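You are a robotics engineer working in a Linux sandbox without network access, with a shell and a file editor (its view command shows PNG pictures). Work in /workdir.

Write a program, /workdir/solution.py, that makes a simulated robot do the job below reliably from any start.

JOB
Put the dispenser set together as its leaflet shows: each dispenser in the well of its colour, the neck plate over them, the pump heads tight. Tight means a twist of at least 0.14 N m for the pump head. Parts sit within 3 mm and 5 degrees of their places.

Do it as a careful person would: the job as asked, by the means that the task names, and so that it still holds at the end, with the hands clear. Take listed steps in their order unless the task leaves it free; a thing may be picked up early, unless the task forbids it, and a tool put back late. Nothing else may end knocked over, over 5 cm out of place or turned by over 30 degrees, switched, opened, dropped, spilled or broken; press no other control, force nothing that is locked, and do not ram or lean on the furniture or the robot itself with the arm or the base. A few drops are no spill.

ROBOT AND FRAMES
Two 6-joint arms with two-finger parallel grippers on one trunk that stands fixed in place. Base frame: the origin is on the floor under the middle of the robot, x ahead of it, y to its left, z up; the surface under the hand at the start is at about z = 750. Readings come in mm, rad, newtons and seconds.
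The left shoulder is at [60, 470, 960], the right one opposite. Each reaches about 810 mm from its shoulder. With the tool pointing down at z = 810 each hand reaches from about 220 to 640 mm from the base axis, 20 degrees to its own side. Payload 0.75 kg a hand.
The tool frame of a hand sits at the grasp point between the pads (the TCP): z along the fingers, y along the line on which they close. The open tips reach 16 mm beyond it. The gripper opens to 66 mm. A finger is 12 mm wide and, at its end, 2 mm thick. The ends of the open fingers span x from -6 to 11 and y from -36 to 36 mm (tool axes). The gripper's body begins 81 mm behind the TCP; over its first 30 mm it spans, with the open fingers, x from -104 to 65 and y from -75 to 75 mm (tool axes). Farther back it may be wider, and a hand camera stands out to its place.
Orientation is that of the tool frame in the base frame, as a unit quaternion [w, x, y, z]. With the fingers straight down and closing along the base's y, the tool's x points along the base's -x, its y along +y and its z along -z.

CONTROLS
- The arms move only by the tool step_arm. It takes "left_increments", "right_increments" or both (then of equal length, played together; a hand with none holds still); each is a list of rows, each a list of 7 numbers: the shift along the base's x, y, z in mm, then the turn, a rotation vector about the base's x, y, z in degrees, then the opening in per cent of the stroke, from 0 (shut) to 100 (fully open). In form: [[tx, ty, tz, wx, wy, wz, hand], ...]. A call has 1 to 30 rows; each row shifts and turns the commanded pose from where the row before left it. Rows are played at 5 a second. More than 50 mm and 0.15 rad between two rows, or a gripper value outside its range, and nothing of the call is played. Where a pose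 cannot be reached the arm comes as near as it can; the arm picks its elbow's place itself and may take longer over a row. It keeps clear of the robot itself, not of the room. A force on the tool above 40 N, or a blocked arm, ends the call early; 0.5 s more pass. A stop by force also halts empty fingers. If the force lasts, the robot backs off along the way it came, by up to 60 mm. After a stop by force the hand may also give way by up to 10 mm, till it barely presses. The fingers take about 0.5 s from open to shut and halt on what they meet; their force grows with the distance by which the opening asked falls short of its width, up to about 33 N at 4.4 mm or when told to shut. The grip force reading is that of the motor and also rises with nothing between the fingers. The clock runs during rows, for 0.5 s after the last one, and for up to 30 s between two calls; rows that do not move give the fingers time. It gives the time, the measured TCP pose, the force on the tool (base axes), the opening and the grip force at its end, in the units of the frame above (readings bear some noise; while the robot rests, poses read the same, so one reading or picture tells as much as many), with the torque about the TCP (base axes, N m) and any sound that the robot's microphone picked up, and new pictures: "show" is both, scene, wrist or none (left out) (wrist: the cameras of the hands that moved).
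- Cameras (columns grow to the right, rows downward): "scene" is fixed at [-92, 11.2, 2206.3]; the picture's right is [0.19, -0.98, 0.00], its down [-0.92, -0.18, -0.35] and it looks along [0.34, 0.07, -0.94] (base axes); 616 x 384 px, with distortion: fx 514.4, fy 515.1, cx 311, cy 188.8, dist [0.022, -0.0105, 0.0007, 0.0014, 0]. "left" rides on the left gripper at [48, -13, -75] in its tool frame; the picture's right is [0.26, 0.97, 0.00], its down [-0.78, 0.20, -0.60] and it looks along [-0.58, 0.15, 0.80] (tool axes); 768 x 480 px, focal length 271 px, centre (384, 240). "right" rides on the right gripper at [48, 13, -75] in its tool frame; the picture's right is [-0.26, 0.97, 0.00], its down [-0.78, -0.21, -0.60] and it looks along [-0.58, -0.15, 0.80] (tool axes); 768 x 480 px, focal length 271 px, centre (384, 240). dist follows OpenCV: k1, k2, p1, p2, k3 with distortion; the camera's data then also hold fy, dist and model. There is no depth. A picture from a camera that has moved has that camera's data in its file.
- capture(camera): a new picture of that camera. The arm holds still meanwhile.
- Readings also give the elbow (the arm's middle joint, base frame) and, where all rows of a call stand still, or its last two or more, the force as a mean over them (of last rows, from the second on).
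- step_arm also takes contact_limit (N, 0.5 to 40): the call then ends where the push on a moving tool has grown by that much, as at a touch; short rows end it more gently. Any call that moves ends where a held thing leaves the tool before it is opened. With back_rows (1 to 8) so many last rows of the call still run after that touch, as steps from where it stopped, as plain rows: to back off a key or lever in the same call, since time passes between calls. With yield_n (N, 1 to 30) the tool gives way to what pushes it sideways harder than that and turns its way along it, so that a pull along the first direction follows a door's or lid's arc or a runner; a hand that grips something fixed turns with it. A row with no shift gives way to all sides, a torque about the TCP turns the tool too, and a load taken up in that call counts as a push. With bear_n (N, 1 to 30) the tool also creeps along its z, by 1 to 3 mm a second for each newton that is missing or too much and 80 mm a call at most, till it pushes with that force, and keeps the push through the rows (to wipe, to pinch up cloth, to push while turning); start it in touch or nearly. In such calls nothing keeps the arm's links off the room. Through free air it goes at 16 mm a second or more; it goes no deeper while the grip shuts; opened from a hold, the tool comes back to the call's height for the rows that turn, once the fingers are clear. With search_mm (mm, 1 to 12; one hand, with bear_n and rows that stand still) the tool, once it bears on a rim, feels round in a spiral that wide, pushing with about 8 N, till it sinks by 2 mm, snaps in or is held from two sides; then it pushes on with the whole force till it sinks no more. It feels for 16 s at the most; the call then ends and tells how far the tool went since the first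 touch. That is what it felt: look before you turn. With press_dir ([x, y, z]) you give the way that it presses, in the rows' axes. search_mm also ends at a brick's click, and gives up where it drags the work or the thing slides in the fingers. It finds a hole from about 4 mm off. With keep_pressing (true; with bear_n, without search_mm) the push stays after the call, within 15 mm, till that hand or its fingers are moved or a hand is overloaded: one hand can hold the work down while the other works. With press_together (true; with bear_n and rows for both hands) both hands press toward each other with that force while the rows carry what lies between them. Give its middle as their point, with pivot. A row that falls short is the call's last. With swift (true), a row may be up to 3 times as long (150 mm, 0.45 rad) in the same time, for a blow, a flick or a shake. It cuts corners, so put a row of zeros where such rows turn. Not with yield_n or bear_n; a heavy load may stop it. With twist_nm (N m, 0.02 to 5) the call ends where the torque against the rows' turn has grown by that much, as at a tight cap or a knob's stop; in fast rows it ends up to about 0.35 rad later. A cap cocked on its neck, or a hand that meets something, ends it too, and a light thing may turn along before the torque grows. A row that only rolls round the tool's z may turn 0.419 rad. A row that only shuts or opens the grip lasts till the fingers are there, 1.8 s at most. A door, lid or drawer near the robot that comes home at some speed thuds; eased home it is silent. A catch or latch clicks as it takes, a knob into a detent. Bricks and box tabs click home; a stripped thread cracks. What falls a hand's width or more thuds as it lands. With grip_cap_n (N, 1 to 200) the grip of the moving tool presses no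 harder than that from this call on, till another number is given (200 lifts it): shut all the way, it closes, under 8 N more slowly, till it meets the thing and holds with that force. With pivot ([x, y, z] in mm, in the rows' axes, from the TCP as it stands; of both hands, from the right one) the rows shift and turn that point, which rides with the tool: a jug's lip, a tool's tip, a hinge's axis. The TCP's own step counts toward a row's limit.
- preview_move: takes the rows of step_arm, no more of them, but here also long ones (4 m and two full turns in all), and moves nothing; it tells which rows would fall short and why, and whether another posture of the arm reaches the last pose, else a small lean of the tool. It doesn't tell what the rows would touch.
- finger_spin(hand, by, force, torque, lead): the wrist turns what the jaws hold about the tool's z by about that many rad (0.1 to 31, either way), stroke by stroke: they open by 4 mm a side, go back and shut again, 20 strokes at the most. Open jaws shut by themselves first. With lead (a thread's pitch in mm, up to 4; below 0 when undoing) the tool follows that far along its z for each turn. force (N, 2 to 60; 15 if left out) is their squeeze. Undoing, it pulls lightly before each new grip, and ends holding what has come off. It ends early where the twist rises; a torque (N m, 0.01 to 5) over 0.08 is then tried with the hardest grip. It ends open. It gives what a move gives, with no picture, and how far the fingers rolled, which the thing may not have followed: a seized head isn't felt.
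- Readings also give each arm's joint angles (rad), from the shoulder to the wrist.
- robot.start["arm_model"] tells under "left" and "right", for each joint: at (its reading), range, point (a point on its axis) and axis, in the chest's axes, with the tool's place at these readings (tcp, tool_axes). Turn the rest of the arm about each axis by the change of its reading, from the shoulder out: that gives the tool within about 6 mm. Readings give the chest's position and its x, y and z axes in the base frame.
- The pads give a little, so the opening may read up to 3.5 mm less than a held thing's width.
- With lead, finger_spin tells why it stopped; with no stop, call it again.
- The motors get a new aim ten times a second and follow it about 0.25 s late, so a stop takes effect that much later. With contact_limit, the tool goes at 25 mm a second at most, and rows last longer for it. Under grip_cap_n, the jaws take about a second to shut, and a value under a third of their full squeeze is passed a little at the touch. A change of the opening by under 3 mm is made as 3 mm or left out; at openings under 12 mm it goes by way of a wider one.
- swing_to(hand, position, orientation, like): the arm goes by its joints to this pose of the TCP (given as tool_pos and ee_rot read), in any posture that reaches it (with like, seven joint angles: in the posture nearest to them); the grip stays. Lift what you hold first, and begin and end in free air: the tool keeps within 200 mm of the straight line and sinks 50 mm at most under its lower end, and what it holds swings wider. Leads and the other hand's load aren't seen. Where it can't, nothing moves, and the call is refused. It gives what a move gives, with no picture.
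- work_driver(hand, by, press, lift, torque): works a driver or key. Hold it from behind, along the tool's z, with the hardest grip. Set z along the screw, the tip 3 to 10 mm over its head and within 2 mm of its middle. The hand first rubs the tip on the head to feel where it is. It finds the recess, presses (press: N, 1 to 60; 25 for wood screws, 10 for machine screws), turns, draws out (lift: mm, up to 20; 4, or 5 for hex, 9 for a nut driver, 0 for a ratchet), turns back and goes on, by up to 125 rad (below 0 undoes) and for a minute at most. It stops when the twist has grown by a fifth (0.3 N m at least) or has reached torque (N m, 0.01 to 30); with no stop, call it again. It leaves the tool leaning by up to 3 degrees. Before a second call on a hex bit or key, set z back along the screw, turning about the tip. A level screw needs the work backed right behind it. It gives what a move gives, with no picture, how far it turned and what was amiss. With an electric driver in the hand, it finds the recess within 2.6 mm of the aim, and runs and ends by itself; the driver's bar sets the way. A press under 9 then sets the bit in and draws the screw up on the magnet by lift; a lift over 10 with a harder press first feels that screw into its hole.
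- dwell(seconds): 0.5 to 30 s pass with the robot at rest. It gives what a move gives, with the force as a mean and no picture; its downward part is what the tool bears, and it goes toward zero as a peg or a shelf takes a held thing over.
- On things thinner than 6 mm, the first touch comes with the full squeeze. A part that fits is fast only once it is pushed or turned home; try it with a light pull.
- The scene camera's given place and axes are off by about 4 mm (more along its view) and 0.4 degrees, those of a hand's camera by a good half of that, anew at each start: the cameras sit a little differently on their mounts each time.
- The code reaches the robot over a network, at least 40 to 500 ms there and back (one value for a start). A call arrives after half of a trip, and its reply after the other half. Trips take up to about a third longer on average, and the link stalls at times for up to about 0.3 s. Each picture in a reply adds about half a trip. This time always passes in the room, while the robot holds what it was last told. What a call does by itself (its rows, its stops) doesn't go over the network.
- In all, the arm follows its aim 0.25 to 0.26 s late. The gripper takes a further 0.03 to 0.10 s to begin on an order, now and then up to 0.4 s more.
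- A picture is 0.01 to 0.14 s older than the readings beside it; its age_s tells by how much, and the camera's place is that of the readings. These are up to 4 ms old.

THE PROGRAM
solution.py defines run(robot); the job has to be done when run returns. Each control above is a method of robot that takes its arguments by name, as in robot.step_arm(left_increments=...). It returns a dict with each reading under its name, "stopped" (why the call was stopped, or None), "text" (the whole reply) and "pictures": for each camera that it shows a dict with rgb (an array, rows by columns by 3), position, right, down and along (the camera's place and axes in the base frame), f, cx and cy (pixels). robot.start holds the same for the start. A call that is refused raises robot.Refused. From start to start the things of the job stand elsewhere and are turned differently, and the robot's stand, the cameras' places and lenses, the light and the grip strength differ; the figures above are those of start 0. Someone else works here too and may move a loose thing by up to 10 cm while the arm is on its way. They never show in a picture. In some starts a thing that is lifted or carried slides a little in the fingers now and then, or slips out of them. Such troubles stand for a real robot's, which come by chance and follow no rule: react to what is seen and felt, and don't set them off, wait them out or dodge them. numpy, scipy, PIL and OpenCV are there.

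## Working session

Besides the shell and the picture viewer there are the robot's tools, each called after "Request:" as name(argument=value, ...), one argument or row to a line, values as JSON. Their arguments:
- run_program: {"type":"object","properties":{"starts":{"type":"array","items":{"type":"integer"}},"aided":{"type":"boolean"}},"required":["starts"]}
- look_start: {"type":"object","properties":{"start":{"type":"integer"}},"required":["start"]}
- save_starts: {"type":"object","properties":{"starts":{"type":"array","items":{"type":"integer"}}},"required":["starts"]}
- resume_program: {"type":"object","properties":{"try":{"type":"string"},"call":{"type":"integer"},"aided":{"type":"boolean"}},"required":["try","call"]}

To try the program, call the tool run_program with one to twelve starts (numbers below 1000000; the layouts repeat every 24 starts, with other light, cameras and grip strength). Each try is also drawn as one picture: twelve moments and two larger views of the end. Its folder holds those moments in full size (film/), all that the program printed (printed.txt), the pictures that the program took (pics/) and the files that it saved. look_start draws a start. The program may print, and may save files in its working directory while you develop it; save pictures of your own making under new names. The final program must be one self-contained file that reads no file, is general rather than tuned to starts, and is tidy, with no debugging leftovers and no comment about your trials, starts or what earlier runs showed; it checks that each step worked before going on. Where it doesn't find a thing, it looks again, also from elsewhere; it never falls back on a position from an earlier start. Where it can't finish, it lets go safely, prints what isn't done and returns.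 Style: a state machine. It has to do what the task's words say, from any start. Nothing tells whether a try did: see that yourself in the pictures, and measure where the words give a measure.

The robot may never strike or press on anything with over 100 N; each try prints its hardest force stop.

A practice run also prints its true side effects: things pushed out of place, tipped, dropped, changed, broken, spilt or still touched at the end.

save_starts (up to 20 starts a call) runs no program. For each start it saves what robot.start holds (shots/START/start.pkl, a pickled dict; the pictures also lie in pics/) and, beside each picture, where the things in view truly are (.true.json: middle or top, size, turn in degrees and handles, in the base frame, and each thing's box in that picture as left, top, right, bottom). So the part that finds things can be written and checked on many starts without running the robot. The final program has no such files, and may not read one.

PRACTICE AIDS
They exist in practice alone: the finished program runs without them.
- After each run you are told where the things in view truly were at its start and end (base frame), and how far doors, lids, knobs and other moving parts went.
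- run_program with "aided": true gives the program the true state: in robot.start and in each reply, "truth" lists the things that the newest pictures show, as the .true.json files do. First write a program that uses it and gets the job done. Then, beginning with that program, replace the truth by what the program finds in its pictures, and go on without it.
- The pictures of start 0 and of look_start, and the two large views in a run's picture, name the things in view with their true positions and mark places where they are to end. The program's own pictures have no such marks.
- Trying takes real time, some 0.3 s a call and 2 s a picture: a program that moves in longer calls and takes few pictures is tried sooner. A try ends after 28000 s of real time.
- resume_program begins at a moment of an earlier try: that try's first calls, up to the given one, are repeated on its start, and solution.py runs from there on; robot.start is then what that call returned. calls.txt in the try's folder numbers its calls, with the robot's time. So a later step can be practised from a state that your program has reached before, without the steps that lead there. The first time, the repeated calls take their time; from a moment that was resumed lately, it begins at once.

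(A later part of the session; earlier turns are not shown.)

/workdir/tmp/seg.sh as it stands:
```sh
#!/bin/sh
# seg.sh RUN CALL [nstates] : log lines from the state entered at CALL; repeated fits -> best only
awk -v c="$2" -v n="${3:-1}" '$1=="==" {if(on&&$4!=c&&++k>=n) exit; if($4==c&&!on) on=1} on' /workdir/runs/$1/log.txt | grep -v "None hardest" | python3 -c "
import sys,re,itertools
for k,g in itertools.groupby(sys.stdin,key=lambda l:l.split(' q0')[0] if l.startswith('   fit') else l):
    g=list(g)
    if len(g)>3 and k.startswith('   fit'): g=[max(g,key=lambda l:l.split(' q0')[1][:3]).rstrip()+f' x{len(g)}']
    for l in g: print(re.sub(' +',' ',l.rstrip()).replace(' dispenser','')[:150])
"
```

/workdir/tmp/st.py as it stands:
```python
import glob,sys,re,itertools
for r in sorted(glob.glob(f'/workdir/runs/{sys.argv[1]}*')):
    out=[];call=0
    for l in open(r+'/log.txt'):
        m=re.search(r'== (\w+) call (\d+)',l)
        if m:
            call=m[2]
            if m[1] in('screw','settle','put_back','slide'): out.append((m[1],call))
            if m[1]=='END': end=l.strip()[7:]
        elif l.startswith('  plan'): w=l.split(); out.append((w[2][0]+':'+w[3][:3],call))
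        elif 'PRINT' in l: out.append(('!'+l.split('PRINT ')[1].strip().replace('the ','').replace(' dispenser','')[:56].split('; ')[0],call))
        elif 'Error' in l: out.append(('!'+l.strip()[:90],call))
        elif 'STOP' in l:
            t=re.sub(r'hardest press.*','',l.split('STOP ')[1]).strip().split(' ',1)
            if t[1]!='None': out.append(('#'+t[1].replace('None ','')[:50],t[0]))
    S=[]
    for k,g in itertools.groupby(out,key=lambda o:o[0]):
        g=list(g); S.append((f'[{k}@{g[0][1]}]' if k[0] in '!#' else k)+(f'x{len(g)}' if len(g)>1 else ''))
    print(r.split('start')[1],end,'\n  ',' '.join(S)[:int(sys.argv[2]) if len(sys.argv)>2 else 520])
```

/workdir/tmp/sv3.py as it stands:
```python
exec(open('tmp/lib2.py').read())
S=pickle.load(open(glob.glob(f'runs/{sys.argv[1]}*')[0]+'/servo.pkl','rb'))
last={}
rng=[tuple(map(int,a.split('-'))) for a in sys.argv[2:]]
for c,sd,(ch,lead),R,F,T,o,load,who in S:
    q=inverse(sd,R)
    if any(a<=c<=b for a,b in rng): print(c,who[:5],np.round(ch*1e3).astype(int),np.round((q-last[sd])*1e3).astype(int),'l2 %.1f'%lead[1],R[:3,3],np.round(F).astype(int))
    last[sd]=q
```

Request:
run_program(
  starts=[63,64,65,66,67,68,69,70,71,73,78,83],
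  aided=true,
)

```text
start 63: the program ran to its end; ended at 3061 s after 1498 calls; force stops 0; side effects: none; picture: runs/029_start63/film.png
truly, at the start (base frame, mm): dispenser caddy middle [424.0, 36.0, 779.0], turned 86.0 degrees; shampoo dispenser middle [242.0, 178.0, 814.0], turned 151.0 degrees; shower gel dispenser middle [293.0, 271.0, 814.0], turned -12.0 degrees; body lotion dispenser middle [477.0, 303.0, 812.0], turned -45.0 degrees; neck plate middle [272.0, 23.0, 762.0], turned 99.0 degrees; pump head middle [299.0, -87.0, 770.0], turned -106.0 degrees; pump head middle [284.0, 97.0, 779.0], turned -2.0 degrees; pump head middle [294.0, 21.0, 777.0], turned 16.0 degrees; work board middle [335.0, 82.0, 785.0], turned -91.0 degrees; white box middle [612.0, -50.0, 825.0], turned -93.0 degrees; blue towel middle [337.0, -312.0, 771.0], its own corners [[343.0, -267.0, 753.0], [411.0, -379.0, 753.0], [342.0, -430.0, 758.0], [234.0, -227.0, 754.0]], 29% lying open; dispenser set leaflet middle [531.0, 584.0, 883.0], turned -88.0 degrees
truly, at the end (base frame, mm): dispenser caddy middle [372.0, 81.0, 779.0], turned 84.0 degrees; shampoo dispenser middle [366.0, 23.0, 822.0], turned -6.0 degrees; shower gel dispenser middle [371.0, 80.0, 822.0], turned 174.0 degrees; body lotion dispenser middle [377.0, 139.0, 822.0], turned 174.0 degrees; neck plate middle [371.0, 80.0, 858.0], turned -96.0 degrees; pump head middle [373.0, 137.0, 859.0], turned -76.0 degrees; pump head middle [368.0, 27.0, 857.0], turned 157.0 degrees; pump head middle [372.0, 85.0, 857.0], turned 170.0 degrees; blue towel middle [337.0, -312.0, 771.0], its own corners [[343.0, -267.0, 753.0], [411.0, -379.0, 753.0], [342.0, -430.0, 758.0], [234.0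, -227.0, 754.0]], 29% lying open; dispenser set leaflet middle [531.0, 584.0, 883.0], turned -88.0 degrees; yellow t-shirt middle [323.0, 674.0, 784.0], its own corners (two of the hem, then the upper outer ends) [[227.0, 642.0, 753.0], [319.0, 639.0, 751.0], [392.0, 602.0, 754.0], [289.0, 769.0, 751.0]], the middle of its top edge [418.0, 714.0, 761.0], 23% lying open

start 64: the program ran to its end; ended at 4329 s after 1827 calls; force stops 0; side effects: none; picture: runs/029_start64/film.png
truly, at the start (base frame, mm): dispenser caddy middle [534.0, 82.0, 779.0], turned -89.0 degrees; shampoo dispenser middle [505.0, 208.0, 814.0], turned 177.0 degrees; shower gel dispenser middle [420.0, 203.0, 814.0], turned -60.0 degrees; body lotion dispenser middle [598.0, 282.0, 814.0], turned 162.0 degrees; neck plate middle [415.0, -7.0, 762.0], turned -47.0 degrees; pump head middle [425.0, 91.0, 770.0], turned -52.0 degrees; pump head middle [495.0, -191.0, 762.0], turned -104.0 degrees; pump head middle [496.0, -51.0, 784.0], turned -64.0 degrees; work board middle [489.0, 81.0, 785.0], turned -89.0 degrees; blue towel middle [487.0, -312.0, 771.0], its own corners [[493.0, -267.0, 753.0], [561.0, -379.0, 753.0], [492.0, -430.0, 758.0], [384.0, -227.0, 754.0]], 29% lying open
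truly, at the end (base frame, mm): dispenser caddy middle [430.0, 95.0, 779.0], turned -134.0 degrees; shampoo dispenser middle [470.0, 137.0, 822.0], turned 137.0 degrees; shower gel dispenser middle [430.0, 95.0, 822.0], turned 135.0 degrees; body lotion dispenser middle [389.0, 54.0, 822.0], turned 134.0 degrees; neck plate middle [430.0, 96.0, 858.0], turned -135.0 degrees; pump head middle [432.0, 91.0, 857.0], turned 31.0 degrees; pump head middle [510.0, -32.0, 775.0], turned 94.0 degrees; pump head middle [392.0, 58.0, 857.0], turned 152.0 degrees; blue towel middle [487.0, -312.0, 771.0], its own corners [[493.0, -267.0, 753.0], [561.0, -379.0, 753.0], [492.0, -430.0, 758.0], [384.0, -227.0, 754.0]], 29% lying open

start 65: the program ran to its end; ended at 1968 s after 1159 calls; force stops 0; side effects: none; picture: runs/029_start65/film.png
truly, at the start (base frame, mm): dispenser caddy middle [455.0, 57.0, 779.0], turned -100.0 degrees; shampoo dispenser middle [559.0, 141.0, 814.0], turned -20.0 degrees; shower gel dispenser middle [401.0, 218.0, 814.0], turned -139.0 degrees; body lotion dispenser middle [595.0, 264.0, 814.0], turned 132.0 degrees; neck plate middle [463.0, -90.0, 762.0], turned 10.0 degrees; pump head middle [358.0, 108.0, 765.0], turned 155.0 degrees; pump head middle [364.0, -167.0, 766.0], turned 178.0 degrees; pump head middle [604.0, -83.0, 770.0], turned -4.0 degrees; work board middle [502.0, 50.0, 785.0], turned -90.0 degrees; blue towel middle [487.0, -362.0, 771.0], its own corners [[493.0, -317.0, 753.0], [561.0, -429.0, 753.0], [492.0, -480.0, 758.0], [384.0, -277.0, 754.0]], 29% lying open
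truly, at the end (base frame, mm): dispenser caddy middle [447.0, 116.0, 779.0], turned -107.0 degrees; shampoo dispenser middle [464.0, 171.0, 822.0], turned -108.0 degrees; shower gel dispenser middle [448.0, 116.0, 822.0], turned 73.0 degrees; body lotion dispenser middle [431.0, 61.0, 822.0], turned 74.0 degrees; neck plate middle [448.0, 116.0, 858.0], turned 73.0 degrees; pump head middle [452.0, 116.0, 857.0], turned 81.0 degrees; pump head middle [426.0, 62.0, 857.0], turned -102.0 degrees; pump head middle [467.0, 168.0, 857.0], turned 40.0 degrees; blue towel middle [487.0, -362.0, 771.0], its own corners [[493.0, -317.0, 753.0], [561.0, -429.0, 753.0], [492.0, -480.0, 758.0], [384.0, -277.0, 754.0]], 29% lying open; yellow t-shirt middle [473.0, 624.0, 784.0], its own corners (two of the hem, then the upper outer ends) [[377.0, 592.0, 753.0], [469.0, 589.0, 751.0], [542.0, 552.0, 754.0], [439.0, 719.0, 751.0]], the middle of its top edge [568.0, 664.0, 761.0], 23% lying open

start 66: the program ran to its end; ended at 1845 s after 1173 calls; force stops 0; side effects: none; picture: runs/029_start66/film.png
truly, at the start (base frame, mm): dispenser caddy middle [397.0, 0.0, 779.0], turned -90.0 degrees; shampoo dispenser middle [314.0, 128.0, 814.0], turned 97.0 degrees; shower gel dispenser middle [254.0, 230.0, 814.0], turned -154.0 degrees; body lotion dispenser middle [393.0, 225.0, 814.0], turned -123.0 degrees; neck plate middle [280.0, -30.0, 762.0], turned -93.0 degrees; pump head middle [319.0, 39.0, 774.0], turned 169.0 degrees; pump head middle [236.0, -169.0, 770.0], turned 138.0 degrees; pump head middle [235.0, -110.0, 765.0], turned -113.0 degrees; work board middle [352.0, 0.0, 785.0], turned -90.0 degrees; white box middle [612.0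, -150.0, 825.0], turned -93.0 degrees; blue towel middle [337.0, -412.0, 771.0], its own corners [[343.0, -367.0, 753.0], [411.0, -479.0, 753.0], [342.0, -530.0, 758.0], [234.0, -327.0, 754.0]], 29% lying open
truly, at the end (base frame, mm): dispenser caddy middle [371.0, 26.0, 779.0], turned -87.0 degrees; shampoo dispenser middle [368.0, 84.0, 822.0], turned -88.0 degrees; shower gel dispenser middle [371.0, 26.0, 822.0], turned 2.0 degrees; body lotion dispenser middle [374.0, -31.0, 822.0], turned 92.0 degrees; neck plate middle [370.0, 27.0, 858.0], turned -87.0 degrees; pump head middle [374.0, 30.0, 857.0], turned 146.0 degrees; pump head middle [372.0, 83.0, 857.0], turned 70.0 degrees; pump head middle [376.0, -27.0, 857.0], turned 155.0 degrees; blue towel middle [337.0, -412.0, 771.0], its own corners [[343.0, -367.0, 753.0], [411.0, -479.0, 753.0], [342.0, -530.0, 758.0], [234.0, -327.0, 754.0]], 29% lying open; yellow t-shirt middle [323.0, 574.0, 784.0], its own corners (two of the hem, then the upper outer ends) [[227.0, 542.0, 753.0], [319.0, 539.0, 751.0], [392.0, 502.0, 754.0], [289.0, 669.0, 751.0]], the middle of its top edge [418.0, 614.0, 761.0], 23% lying open; dispenser set leaflet middle [532.0, 485.0, 883.0], turned -90.0 degrees

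start 67: the program ran to its end; ended at 2367 s after 1322 calls; force stops 0; side effects: none; picture: runs/029_start67/film.png
truly, at the start (base frame, mm): dispenser caddy middle [423.0, 72.0, 779.0], turned -96.0 degrees; shampoo dispenser middle [505.0, 199.0, 814.0], turned -48.0 degrees; shower gel dispenser middle [339.0, 214.0, 814.0], turned 76.0 degrees; body lotion dispenser middle [413.0, 294.0, 814.0], turned 88.0 degrees; neck plate middle [310.0, 74.0, 762.0], turned -113.0 degrees; pump head middle [358.0, -24.0, 775.0], turned -73.0 degrees; pump head middle [288.0, -182.0, 770.0], turned -150.0 degrees; pump head middle [476.0, -108.0, 773.0], turned 74.0 degrees; work board middle [402.0, 50.0, 785.0], turned -90.0 degrees; white box middle [662.0, -100.0, 825.0], turned -93.0 degrees; blue towel middle [387.0, -362.0, 771.0], its own corners [[393.0, -317.0, 753.0], [461.0, -429.0, 753.0], [392.0, -480.0, 758.0], [284.0, -277.0, 754.0]], 29% lying open; dispenser set leaflet middle [585.0, 535.0, 883.0], turned -90.0 degrees
truly, at the end (base frame, mm): dispenser caddy middle [410.0, 83.0, 779.0], turned -112.0 degrees; shampoo dispenser middle [431.0, 137.0, 822.0], turned 68.0 degrees; shower gel dispenser middle [409.0, 83.0, 822.0], turned -22.0 degrees; body lotion dispenser middle [388.0, 29.0, 822.0], turned -23.0 degrees; neck plate middle [410.0, 83.0, 858.0], turned 68.0 degrees; pump head middle [411.0, 87.0, 857.0], turned 162.0 degrees; pump head middle [387.0, 33.0, 857.0], turned -161.0 degrees; pump head middle [436.0, 137.0, 858.0], turned 95.0 degrees; blue towel middle [387.0, -362.0, 771.0], its own corners [[393.0, -317.0, 753.0], [461.0, -429.0, 753.0], [392.0, -480.0, 758.0], [284.0, -277.0, 754.0]],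 29% lying open; yellow t-shirt middle [373.0, 624.0, 784.0], its own corners (two of the hem, then the upper outer ends) [[277.0, 592.0, 753.0], [369.0, 589.0, 751.0], [442.0, 552.0, 754.0], [339.0, 719.0, 751.0]], the middle of its top edge [468.0, 664.0, 761.0], 23% lying open; dispenser set leaflet middle [585.0, 535.0, 883.0], turned -90.0 degrees

start 68: the program ran to its end; ended at 3384 s after 1041 calls; force stops 0; side effects: none; picture: runs/029_start68/film.png
truly, at the start (base frame, mm): dispenser caddy middle [491.0, -11.0, 779.0], turned -89.0 degrees; shampoo dispenser middle [622.0, 145.0, 772.0], turned 84.0 degrees; shower gel dispenser middle [379.0, 103.0, 814.0], turned -61.0 degrees; body lotion dispenser middle [487.0, 135.0, 814.0], turned 122.0 degrees; neck plate middle [323.0, -51.0, 761.0], turned 98.0 degrees; pump head middle [408.0, 11.0, 770.0], turned -174.0 degrees; pump head middle [427.0, -242.0, 813.0], turned -124.0 degrees; pump head middle [445.0, -136.0, 773.0], turned -32.0 degrees; work board middle [446.0, -12.0, 785.0], turned -89.0 degrees
truly, at the end (base frame, mm): dispenser caddy middle [491.0, -12.0, 779.0], turned -89.0 degrees; shampoo dispenser middle [622.0, 145.0, 772.0], turned 33.0 degrees; shower gel dispenser middle [492.0, -11.0, 822.0], turned -179.0 degrees; body lotion dispenser middle [493.0, -69.0, 822.0], turned 91.0 degrees; neck plate middle [323.0, -51.0, 761.0], turned 98.0 degrees; pump head middle [408.0, 10.0, 771.0], turned -174.0 degrees; pump head middle [427.0, -243.0, 813.0], turned -124.0 degrees; pump head middle [443.0, -137.0, 775.0], turned -44.0 degrees; blue towel middle [437.0, -412.0, 771.0], its own corners [[443.0, -367.0, 753.0], [511.0, -479.0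, 753.0], [442.0, -530.0, 758.0], [334.0, -327.0, 754.0]], 29% lying open; yellow t-shirt middle [423.0, 574.0, 784.0], its own corners (two of the hem, then the upper outer ends) [[327.0, 542.0, 753.0], [419.0, 539.0, 751.0], [492.0, 502.0, 754.0], [389.0, 669.0, 751.0]], the middle of its top edge [518.0, 614.0, 761.0], 23% lying open; dispenser set leaflet middle [626.0, 487.0, 883.0], turned -90.0 degrees

start 69: the program ran to its end; ended at 2005 s after 1169 calls; force stops 0; side effects: none; picture: runs/029_start69/film.png
truly, at the start (base frame, mm): dispenser caddy middle [486.0, -7.0, 779.0], turned 119.0 degrees; shampoo dispenser middle [445.0, 269.0, 772.0], turned 144.0 degrees; shower gel dispenser middle [374.0, 90.0, 814.0], turned 18.0 degrees; body lotion dispenser middle [549.0, 140.0, 814.0], turned -145.0 degrees; neck plate middle [345.0, -81.0, 762.0], turned -109.0 degrees; pump head middle [337.0, -327.0, 772.0], turned -120.0 degrees; pump head middle [420.0, -176.0, 770.0], turned -65.0 degrees; pump head middle [525.0, -191.0, 770.0], turned 63.0 degrees; work board middle [452.0, -50.0, 785.0], turned -90.0 degrees
truly, at the end (base frame, mm): dispenser caddy middle [389.0, 19.0, 779.0], turned 101.0 degrees; shampoo dispenser middle [400.0, -38.0, 822.0], turned 10.0 degrees; shower gel dispenser middle [389.0, 18.0, 822.0], turned -79.0 degrees; body lotion dispenser middle [377.0, 76.0, 822.0], turned 100.0 degrees; neck plate middle [388.0, 19.0, 858.0], turned -78.0 degrees; pump head middle [385.0, 17.0, 857.0], turned -79.0 degrees; pump head middle [380.0, 79.0, 857.0], turned 137.0 degrees; pump head middle [396.0, -36.0, 857.0], turned -114.0 degrees; blue towel middle [436.0, -461.0, 771.0], its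 own corners [[443.0, -417.0, 753.0], [511.0, -529.0, 753.0], [442.0, -580.0, 758.0], [325.0, -369.0, 754.0]], 29% lying open; yellow t-shirt middle [423.0, 524.0, 784.0], its own corners (two of the hem, then the upper outer ends) [[327.0, 492.0, 753.0], [419.0, 489.0, 751.0], [492.0, 452.0, 754.0], [389.0, 619.0, 751.0]], the middle of its top edge [518.0, 564.0, 761.0], 23% lying open; dispenser set leaflet middle [635.0, 435.0, 883.0], turned -90.0 degrees

start 70: the program ran to its end; ended at 4534 s after 1785 calls; force stops 0; side effects: none; picture: runs/029_start70/film.png
truly, at the start (base frame, mm): dispenser caddy middle [397.0, 100.0, 779.0], turned -90.0 degrees; shampoo dispenser middle [345.0, 345.0, 814.0], turned 147.0 degrees; shower gel dispenser middle [537.0, 249.0, 772.0], turned 111.0 degrees; body lotion dispenser middle [309.0, 259.0, 814.0], turned 151.0 degrees; neck plate middle [248.0, 99.0, 762.0], turned -108.0 degrees; pump head middle [424.0, -173.0, 761.0], turned -104.0 degrees; pump head middle [252.0, 90.0, 782.0], turned -35.0 degrees; pump head middle [444.0, -52.0, 770.0], turned -105.0 degrees; work board middle [352.0, 100.0, 785.0], turned -90.0 degrees; dispenser set leaflet middle [534.0, 579.0, 883.0], turned -90.0 degrees; blue towel middle [337.0, -312.0, 771.0], its own corners [[343.0, -267.0, 753.0], [411.0, -379.0, 753.0], [342.0, -430.0, 758.0], [234.0, -227.0, 754.0]], 29% lying open; yellow t-shirt middle [323.0, 674.0, 784.0], its own corners (two of the hem, then the upper outer ends) [[227.0, 642.0, 753.0], [319.0, 639.0, 751.0], [392.0, 602.0, 754.0], [289.0, 769.0, 751.0]], the middle of its top edge [418.0, 714.0, 761.0], 23% lying open; white box middle [612.0, -50.0, 825.0], turned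 -93.0 degrees; thick USB cable middle [720.0, 166.0, 759.0]
truly, at the end (base frame, mm): dispenser caddy middle [397.0, 99.0, 779.0], turned -90.0 degrees; shampoo dispenser middle [398.0, 157.0, 822.0], turned 0.0 degrees; shower gel dispenser middle [396.0, 99.0, 822.0], turned 180.0 degrees; body lotion dispenser middle [396.0, 41.0, 822.0], turned 88.0 degrees; neck plate middle [397.0, 100.0, 858.0], turned -91.0 degrees; pump head middle [399.0, 45.0, 857.0], turned 140.0 degrees; pump head middle [397.0, 103.0, 857.0], turned 169.0 degrees; pump head middle [444.0, -52.0, 771.0], turned -105.0 degrees; blue towel middle [337.0, -312.0, 771.0], its own corners [[343.0, -267.0, 753.0], [411.0, -379.0, 753.0], [342.0, -430.0, 758.0], [234.0, -227.0, 754.0]], 29% lying open; yellow t-shirt middle [323.0, 674.0, 784.0], its own corners (two of the hem, then the upper outer ends) [[227.0, 642.0, 753.0], [319.0, 639.0, 751.0], [392.0, 602.0, 754.0], [289.0, 769.0, 751.0]], the middle of its top edge [418.0, 714.0, 761.0], 23% lying open; dispenser set leaflet middle [534.0, 579.0, 883.0], turned -90.0 degrees

start 71: the program ran to its end; ended at 3062 s after 1624 calls; force stops 0; side effects: none; picture: runs/029_start71/film.png
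truly, at the start (base frame, mm): dispenser caddy middle [493.0, -33.0, 779.0], turned -54.0 degrees; shampoo dispenser middle [467.0, 194.0, 814.0], turned 157.0 degrees; shower gel dispenser middle [382.0, 100.0, 814.0], turned -177.0 degrees; body lotion dispenser middle [386.0, 259.0, 772.0], turned 105.0 degrees; neck plate middle [382.0, -50.0, 762.0], turned -90.0 degrees; pump head middle [541.0, -347.0, 766.0], turned 117.0 degrees; pump head middle [468.0, -196.0, 770.0], turned 89.0 degrees; pump head middle [332.0, -177.0, 770.0], turned 70.0 degrees; work board middle [452.0, -50.0, 785.0], turned -90.0 degrees; blue towel middle [437.0, -462.0, 771.0], its own corners [[443.0, -417.0, 753.0], [511.0, -529.0, 753.0], [442.0, -580.0, 758.0], [334.0, -377.0, 754.0]], 29% lying open; white box middle [712.0, -200.0, 825.0], turned -93.0 degrees
truly, at the end (base frame, mm): dispenser caddy middle [402.0, -41.0, 779.0], turned -79.0 degrees; shampoo dispenser middle [391.0, 16.0, 822.0], turned 9.0 degrees; shower gel dispenser middle [402.0, -41.0, 822.0], turned 100.0 degrees; body lotion dispenser middle [412.0, -98.0, 822.0], turned 99.0 degrees; neck plate middle [401.0, -42.0, 858.0], turned -79.0 degrees; pump head middle [394.0, 12.0, 857.0], turned 41.0 degrees; pump head middle [408.0, -99.0, 857.0], turned -81.0 degrees; pump head middle [404.0, -37.0, 857.0], turned 153.0 degrees; yellow t-shirt middle [423.0, 524.0, 784.0], its own corners (two of the hem, then the upper outer ends) [[327.0, 492.0, 753.0], [419.0, 489.0, 751.0], [492.0, 452.0, 754.0], [389.0, 619.0, 751.0]], the middle of its top edge [518.0, 564.0, 761.0], 23% lying open; blue towel middle [437.0, -462.0, 771.0], its own corners [[443.0, -417.0, 753.0], [511.0, -529.0, 753.0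], [442.0, -580.0, 758.0], [334.0, -377.0, 754.0]], 29% lying open; dispenser set leaflet middle [635.0, 435.0, 883.0], turned -90.0 degrees

start 73: the program ran to its end; ended at 1741 s after 676 calls; force stops 0; side effects: none; picture: runs/029_start73/film.png
truly, at the start (base frame, mm): dispenser caddy middle [499.0, 27.0, 779.0], turned -105.0 degrees; shampoo dispenser middle [458.0, 405.0, 806.0], turned 174.0 degrees; shower gel dispenser middle [449.0, 200.0, 814.0], turned -176.0 degrees; body lotion dispenser middle [357.0, 340.0, 814.0], turned 35.0 degrees; neck plate middle [327.0, 77.0, 761.0], turned -81.0 degrees; pump head middle [378.0, -172.0, 764.0], turned -109.0 degrees; pump head middle [529.0, 154.0, 774.0], turned 154.0 degrees; pump head middle [501.0, -137.0, 774.0], turned 65.0 degrees; work board middle [452.0, 100.0, 785.0], turned -90.0 degrees; blue towel middle [437.0, -312.0, 771.0], its own corners [[443.0, -267.0, 753.0], [511.0, -379.0, 753.0], [442.0, -430.0, 758.0], [334.0, -227.0, 754.0]], 29% lying open; white box middle [712.0, -50.0, 825.0], turned -93.0 degrees
truly, at the end (base frame, mm): dispenser caddy middle [449.0, 73.0, 779.0], turned -84.0 degrees; shampoo dispenser middle [443.0, 131.0, 822.0], turned -174.0 degrees; shower gel dispenser middle [448.0, 74.0, 822.0], turned -174.0 degrees; body lotion dispenser middle [455.0, 15.0, 822.0], turned 6.0 degrees; neck plate middle [448.0, 73.0, 858.0], turned -84.0 degrees; pump head middle [378.0, -172.0, 764.0], turned -109.0 degrees; pump head middle [511.0, 190.0, 771.0], turned 120.0 degrees; pump head middle [501.0, -136.0, 773.0], turned 69.0 degrees; blue towel middle [437.0, -312.0, 771.0], its own corners [[443.0, -267.0, 753.0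], [511.0, -379.0, 753.0], [442.0, -430.0, 758.0], [334.0, -227.0, 754.0]], 29% lying open; yellow t-shirt middle [423.0, 674.0, 784.0], its own corners (two of the hem, then the upper outer ends) [[327.0, 642.0, 753.0], [419.0, 639.0, 751.0], [492.0, 602.0, 754.0], [389.0, 769.0, 751.0]], the middle of its top edge [518.0, 714.0, 761.0], 23% lying open

start 78: the program ran to its end; ended at 2282 s after 1322 calls; force stops 0; side effects: none; picture: runs/029_start78/film.png
truly, at the start (base frame, mm): dispenser caddy middle [447.0, 50.0, 779.0], turned -90.0 degrees; shampoo dispenser middle [587.0, 147.0, 772.0], turned -43.0 degrees; shower gel dispenser middle [329.0, 205.0, 814.0], turned 71.0 degrees; body lotion dispenser middle [500.0, 277.0, 814.0], turned 84.0 degrees; neck plate middle [350.0, 39.0, 762.0], turned -90.0 degrees; pump head middle [273.0, -129.0, 770.0], turned 141.0 degrees; pump head middle [365.0, 88.0, 770.0], turned 89.0 degrees; pump head middle [439.0, -91.0, 770.0], turned 65.0 degrees; work board middle [402.0, 50.0, 785.0], turned -90.0 degrees; dispenser set leaflet middle [584.0, 539.0, 883.0], turned -88.0 degrees; yellow t-shirt middle [373.0, 624.0, 784.0], its own corners (two of the hem, then the upper outer ends) [[277.0, 592.0, 753.0], [369.0, 589.0, 751.0], [442.0, 552.0, 754.0], [339.0, 719.0, 751.0]], the middle of its top edge [468.0, 664.0, 761.0], 23% lying open; white box middle [662.0, -100.0, 825.0], turned -93.0 degrees; blue towel middle [387.0, -362.0, 771.0], its own corners [[393.0, -317.0, 753.0], [461.0, -429.0, 753.0], [392.0, -480.0, 758.0], [284.0, -277.0, 754.0]], 29% lying open
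truly, at the end (base frame, mm): dispenser caddy middle [380.0, 84.0, 779.0], turned -95.0 degrees; shampoo dispenser middle [385.0, 143.0, 822.0], turned 85.0 degrees; shower gel dispenser middle [380.0, 84.0, 822.0], turned 85.0 degrees; body lotion dispenser middle [375.0, 27.0, 822.0], turned -5.0 degrees; neck plate middle [381.0, 85.0, 858.0], turned -94.0 degrees; pump head middle [376.0, 32.0, 857.0], turned 175.0 degrees; pump head middle [379.0, 89.0, 857.0], turned -172.0 degrees; pump head middle [389.0, 144.0, 859.0], turned 109.0 degrees; blue towel middle [387.0, -362.0, 771.0], its own corners [[393.0, -317.0, 753.0], [461.0, -429.0, 753.0], [392.0, -480.0, 758.0], [284.0, -277.0, 754.0]], 29% lying open; yellow t-shirt middle [373.0, 624.0, 784.0], its own corners (two of the hem, then the upper outer ends) [[277.0, 592.0, 753.0], [369.0, 589.0, 751.0], [442.0, 552.0, 754.0], [339.0, 719.0, 751.0]], the middle of its top edge [468.0, 664.0, 761.0], 23% lying open; dispenser set leaflet middle [584.0, 539.0, 883.0], turned -88.0 degrees

start 83: the program ran to its end; ended at 2684 s after 1495 calls; force stops 0; side effects: none; picture: runs/029_start83/film.png
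truly, at the start (base frame, mm): dispenser caddy middle [397.0, 0.0, 779.0], turned -90.0 degrees; shampoo dispenser middle [537.0, 54.0, 772.0], turned -6.0 degrees; shower gel dispenser middle [456.0, 214.0, 814.0], turned 43.0 degrees; body lotion dispenser middle [341.0, 215.0, 814.0], turned 28.0 degrees; neck plate middle [249.0, -7.0, 762.0], turned 89.0 degrees; pump head middle [286.0, -272.0, 763.0], turned -109.0 degrees; pump head middle [290.0, 60.0, 770.0], turned 86.0 degrees; pump head middle [341.0, -145.0, 770.0], turned 118.0 degrees; work board middle [352.0, 0.0, 785.0], turned -90.0 degrees; white box middle [612.0, -150.0, 825.0], turned -93.0 degrees; blue towel middle [337.0, -412.0, 771.0], its own corners [[343.0, -367.0, 753.0], [411.0, -479.0, 753.0], [342.0, -530.0, 758.0], [234.0, -327.0, 754.0]], 29% lying open; dispenser set leaflet middle [525.0, 511.0, 883.0], turned -90.0 degrees
truly, at the end (base frame, mm): dispenser caddy middle [376.0, 30.0, 779.0], turned -96.0 degrees; shampoo dispenser middle [383.0, 88.0, 822.0], turned 172.0 degrees; shower gel dispenser middle [377.0, 31.0, 822.0], turned 83.0 degrees; body lotion dispenser middle [370.0, -28.0, 822.0], turned -7.0 degrees; neck plate middle [376.0, 31.0, 858.0], turned -97.0 degrees; pump head middle [370.0, -23.0, 857.0], turned -175.0 degrees; pump head middle [379.0, 35.0, 857.0], turned 145.0 degrees; pump head middle [386.0, 85.0, 857.0], turned 44.0 degrees; blue towel middle [337.0, -412.0, 771.0], its own corners [[343.0, -367.0, 753.0], [411.0, -479.0, 753.0], [342.0, -530.0, 758.0], [232.0, -327.0, 753.0]], 29% lying open; yellow t-shirt middle [323.0, 574.0, 784.0], its own corners (two of the hem, then the upper outer ends) [[227.0, 542.0, 753.0], [319.0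, 539.0, 751.0], [392.0, 502.0, 754.0], [289.0, 669.0, 751.0]], the middle of its top edge [418.0, 614.0, 761.0], 23% lying open; dispenser set leaflet middle [525.0, 511.0, 883.0], turned -90.0 degrees
```

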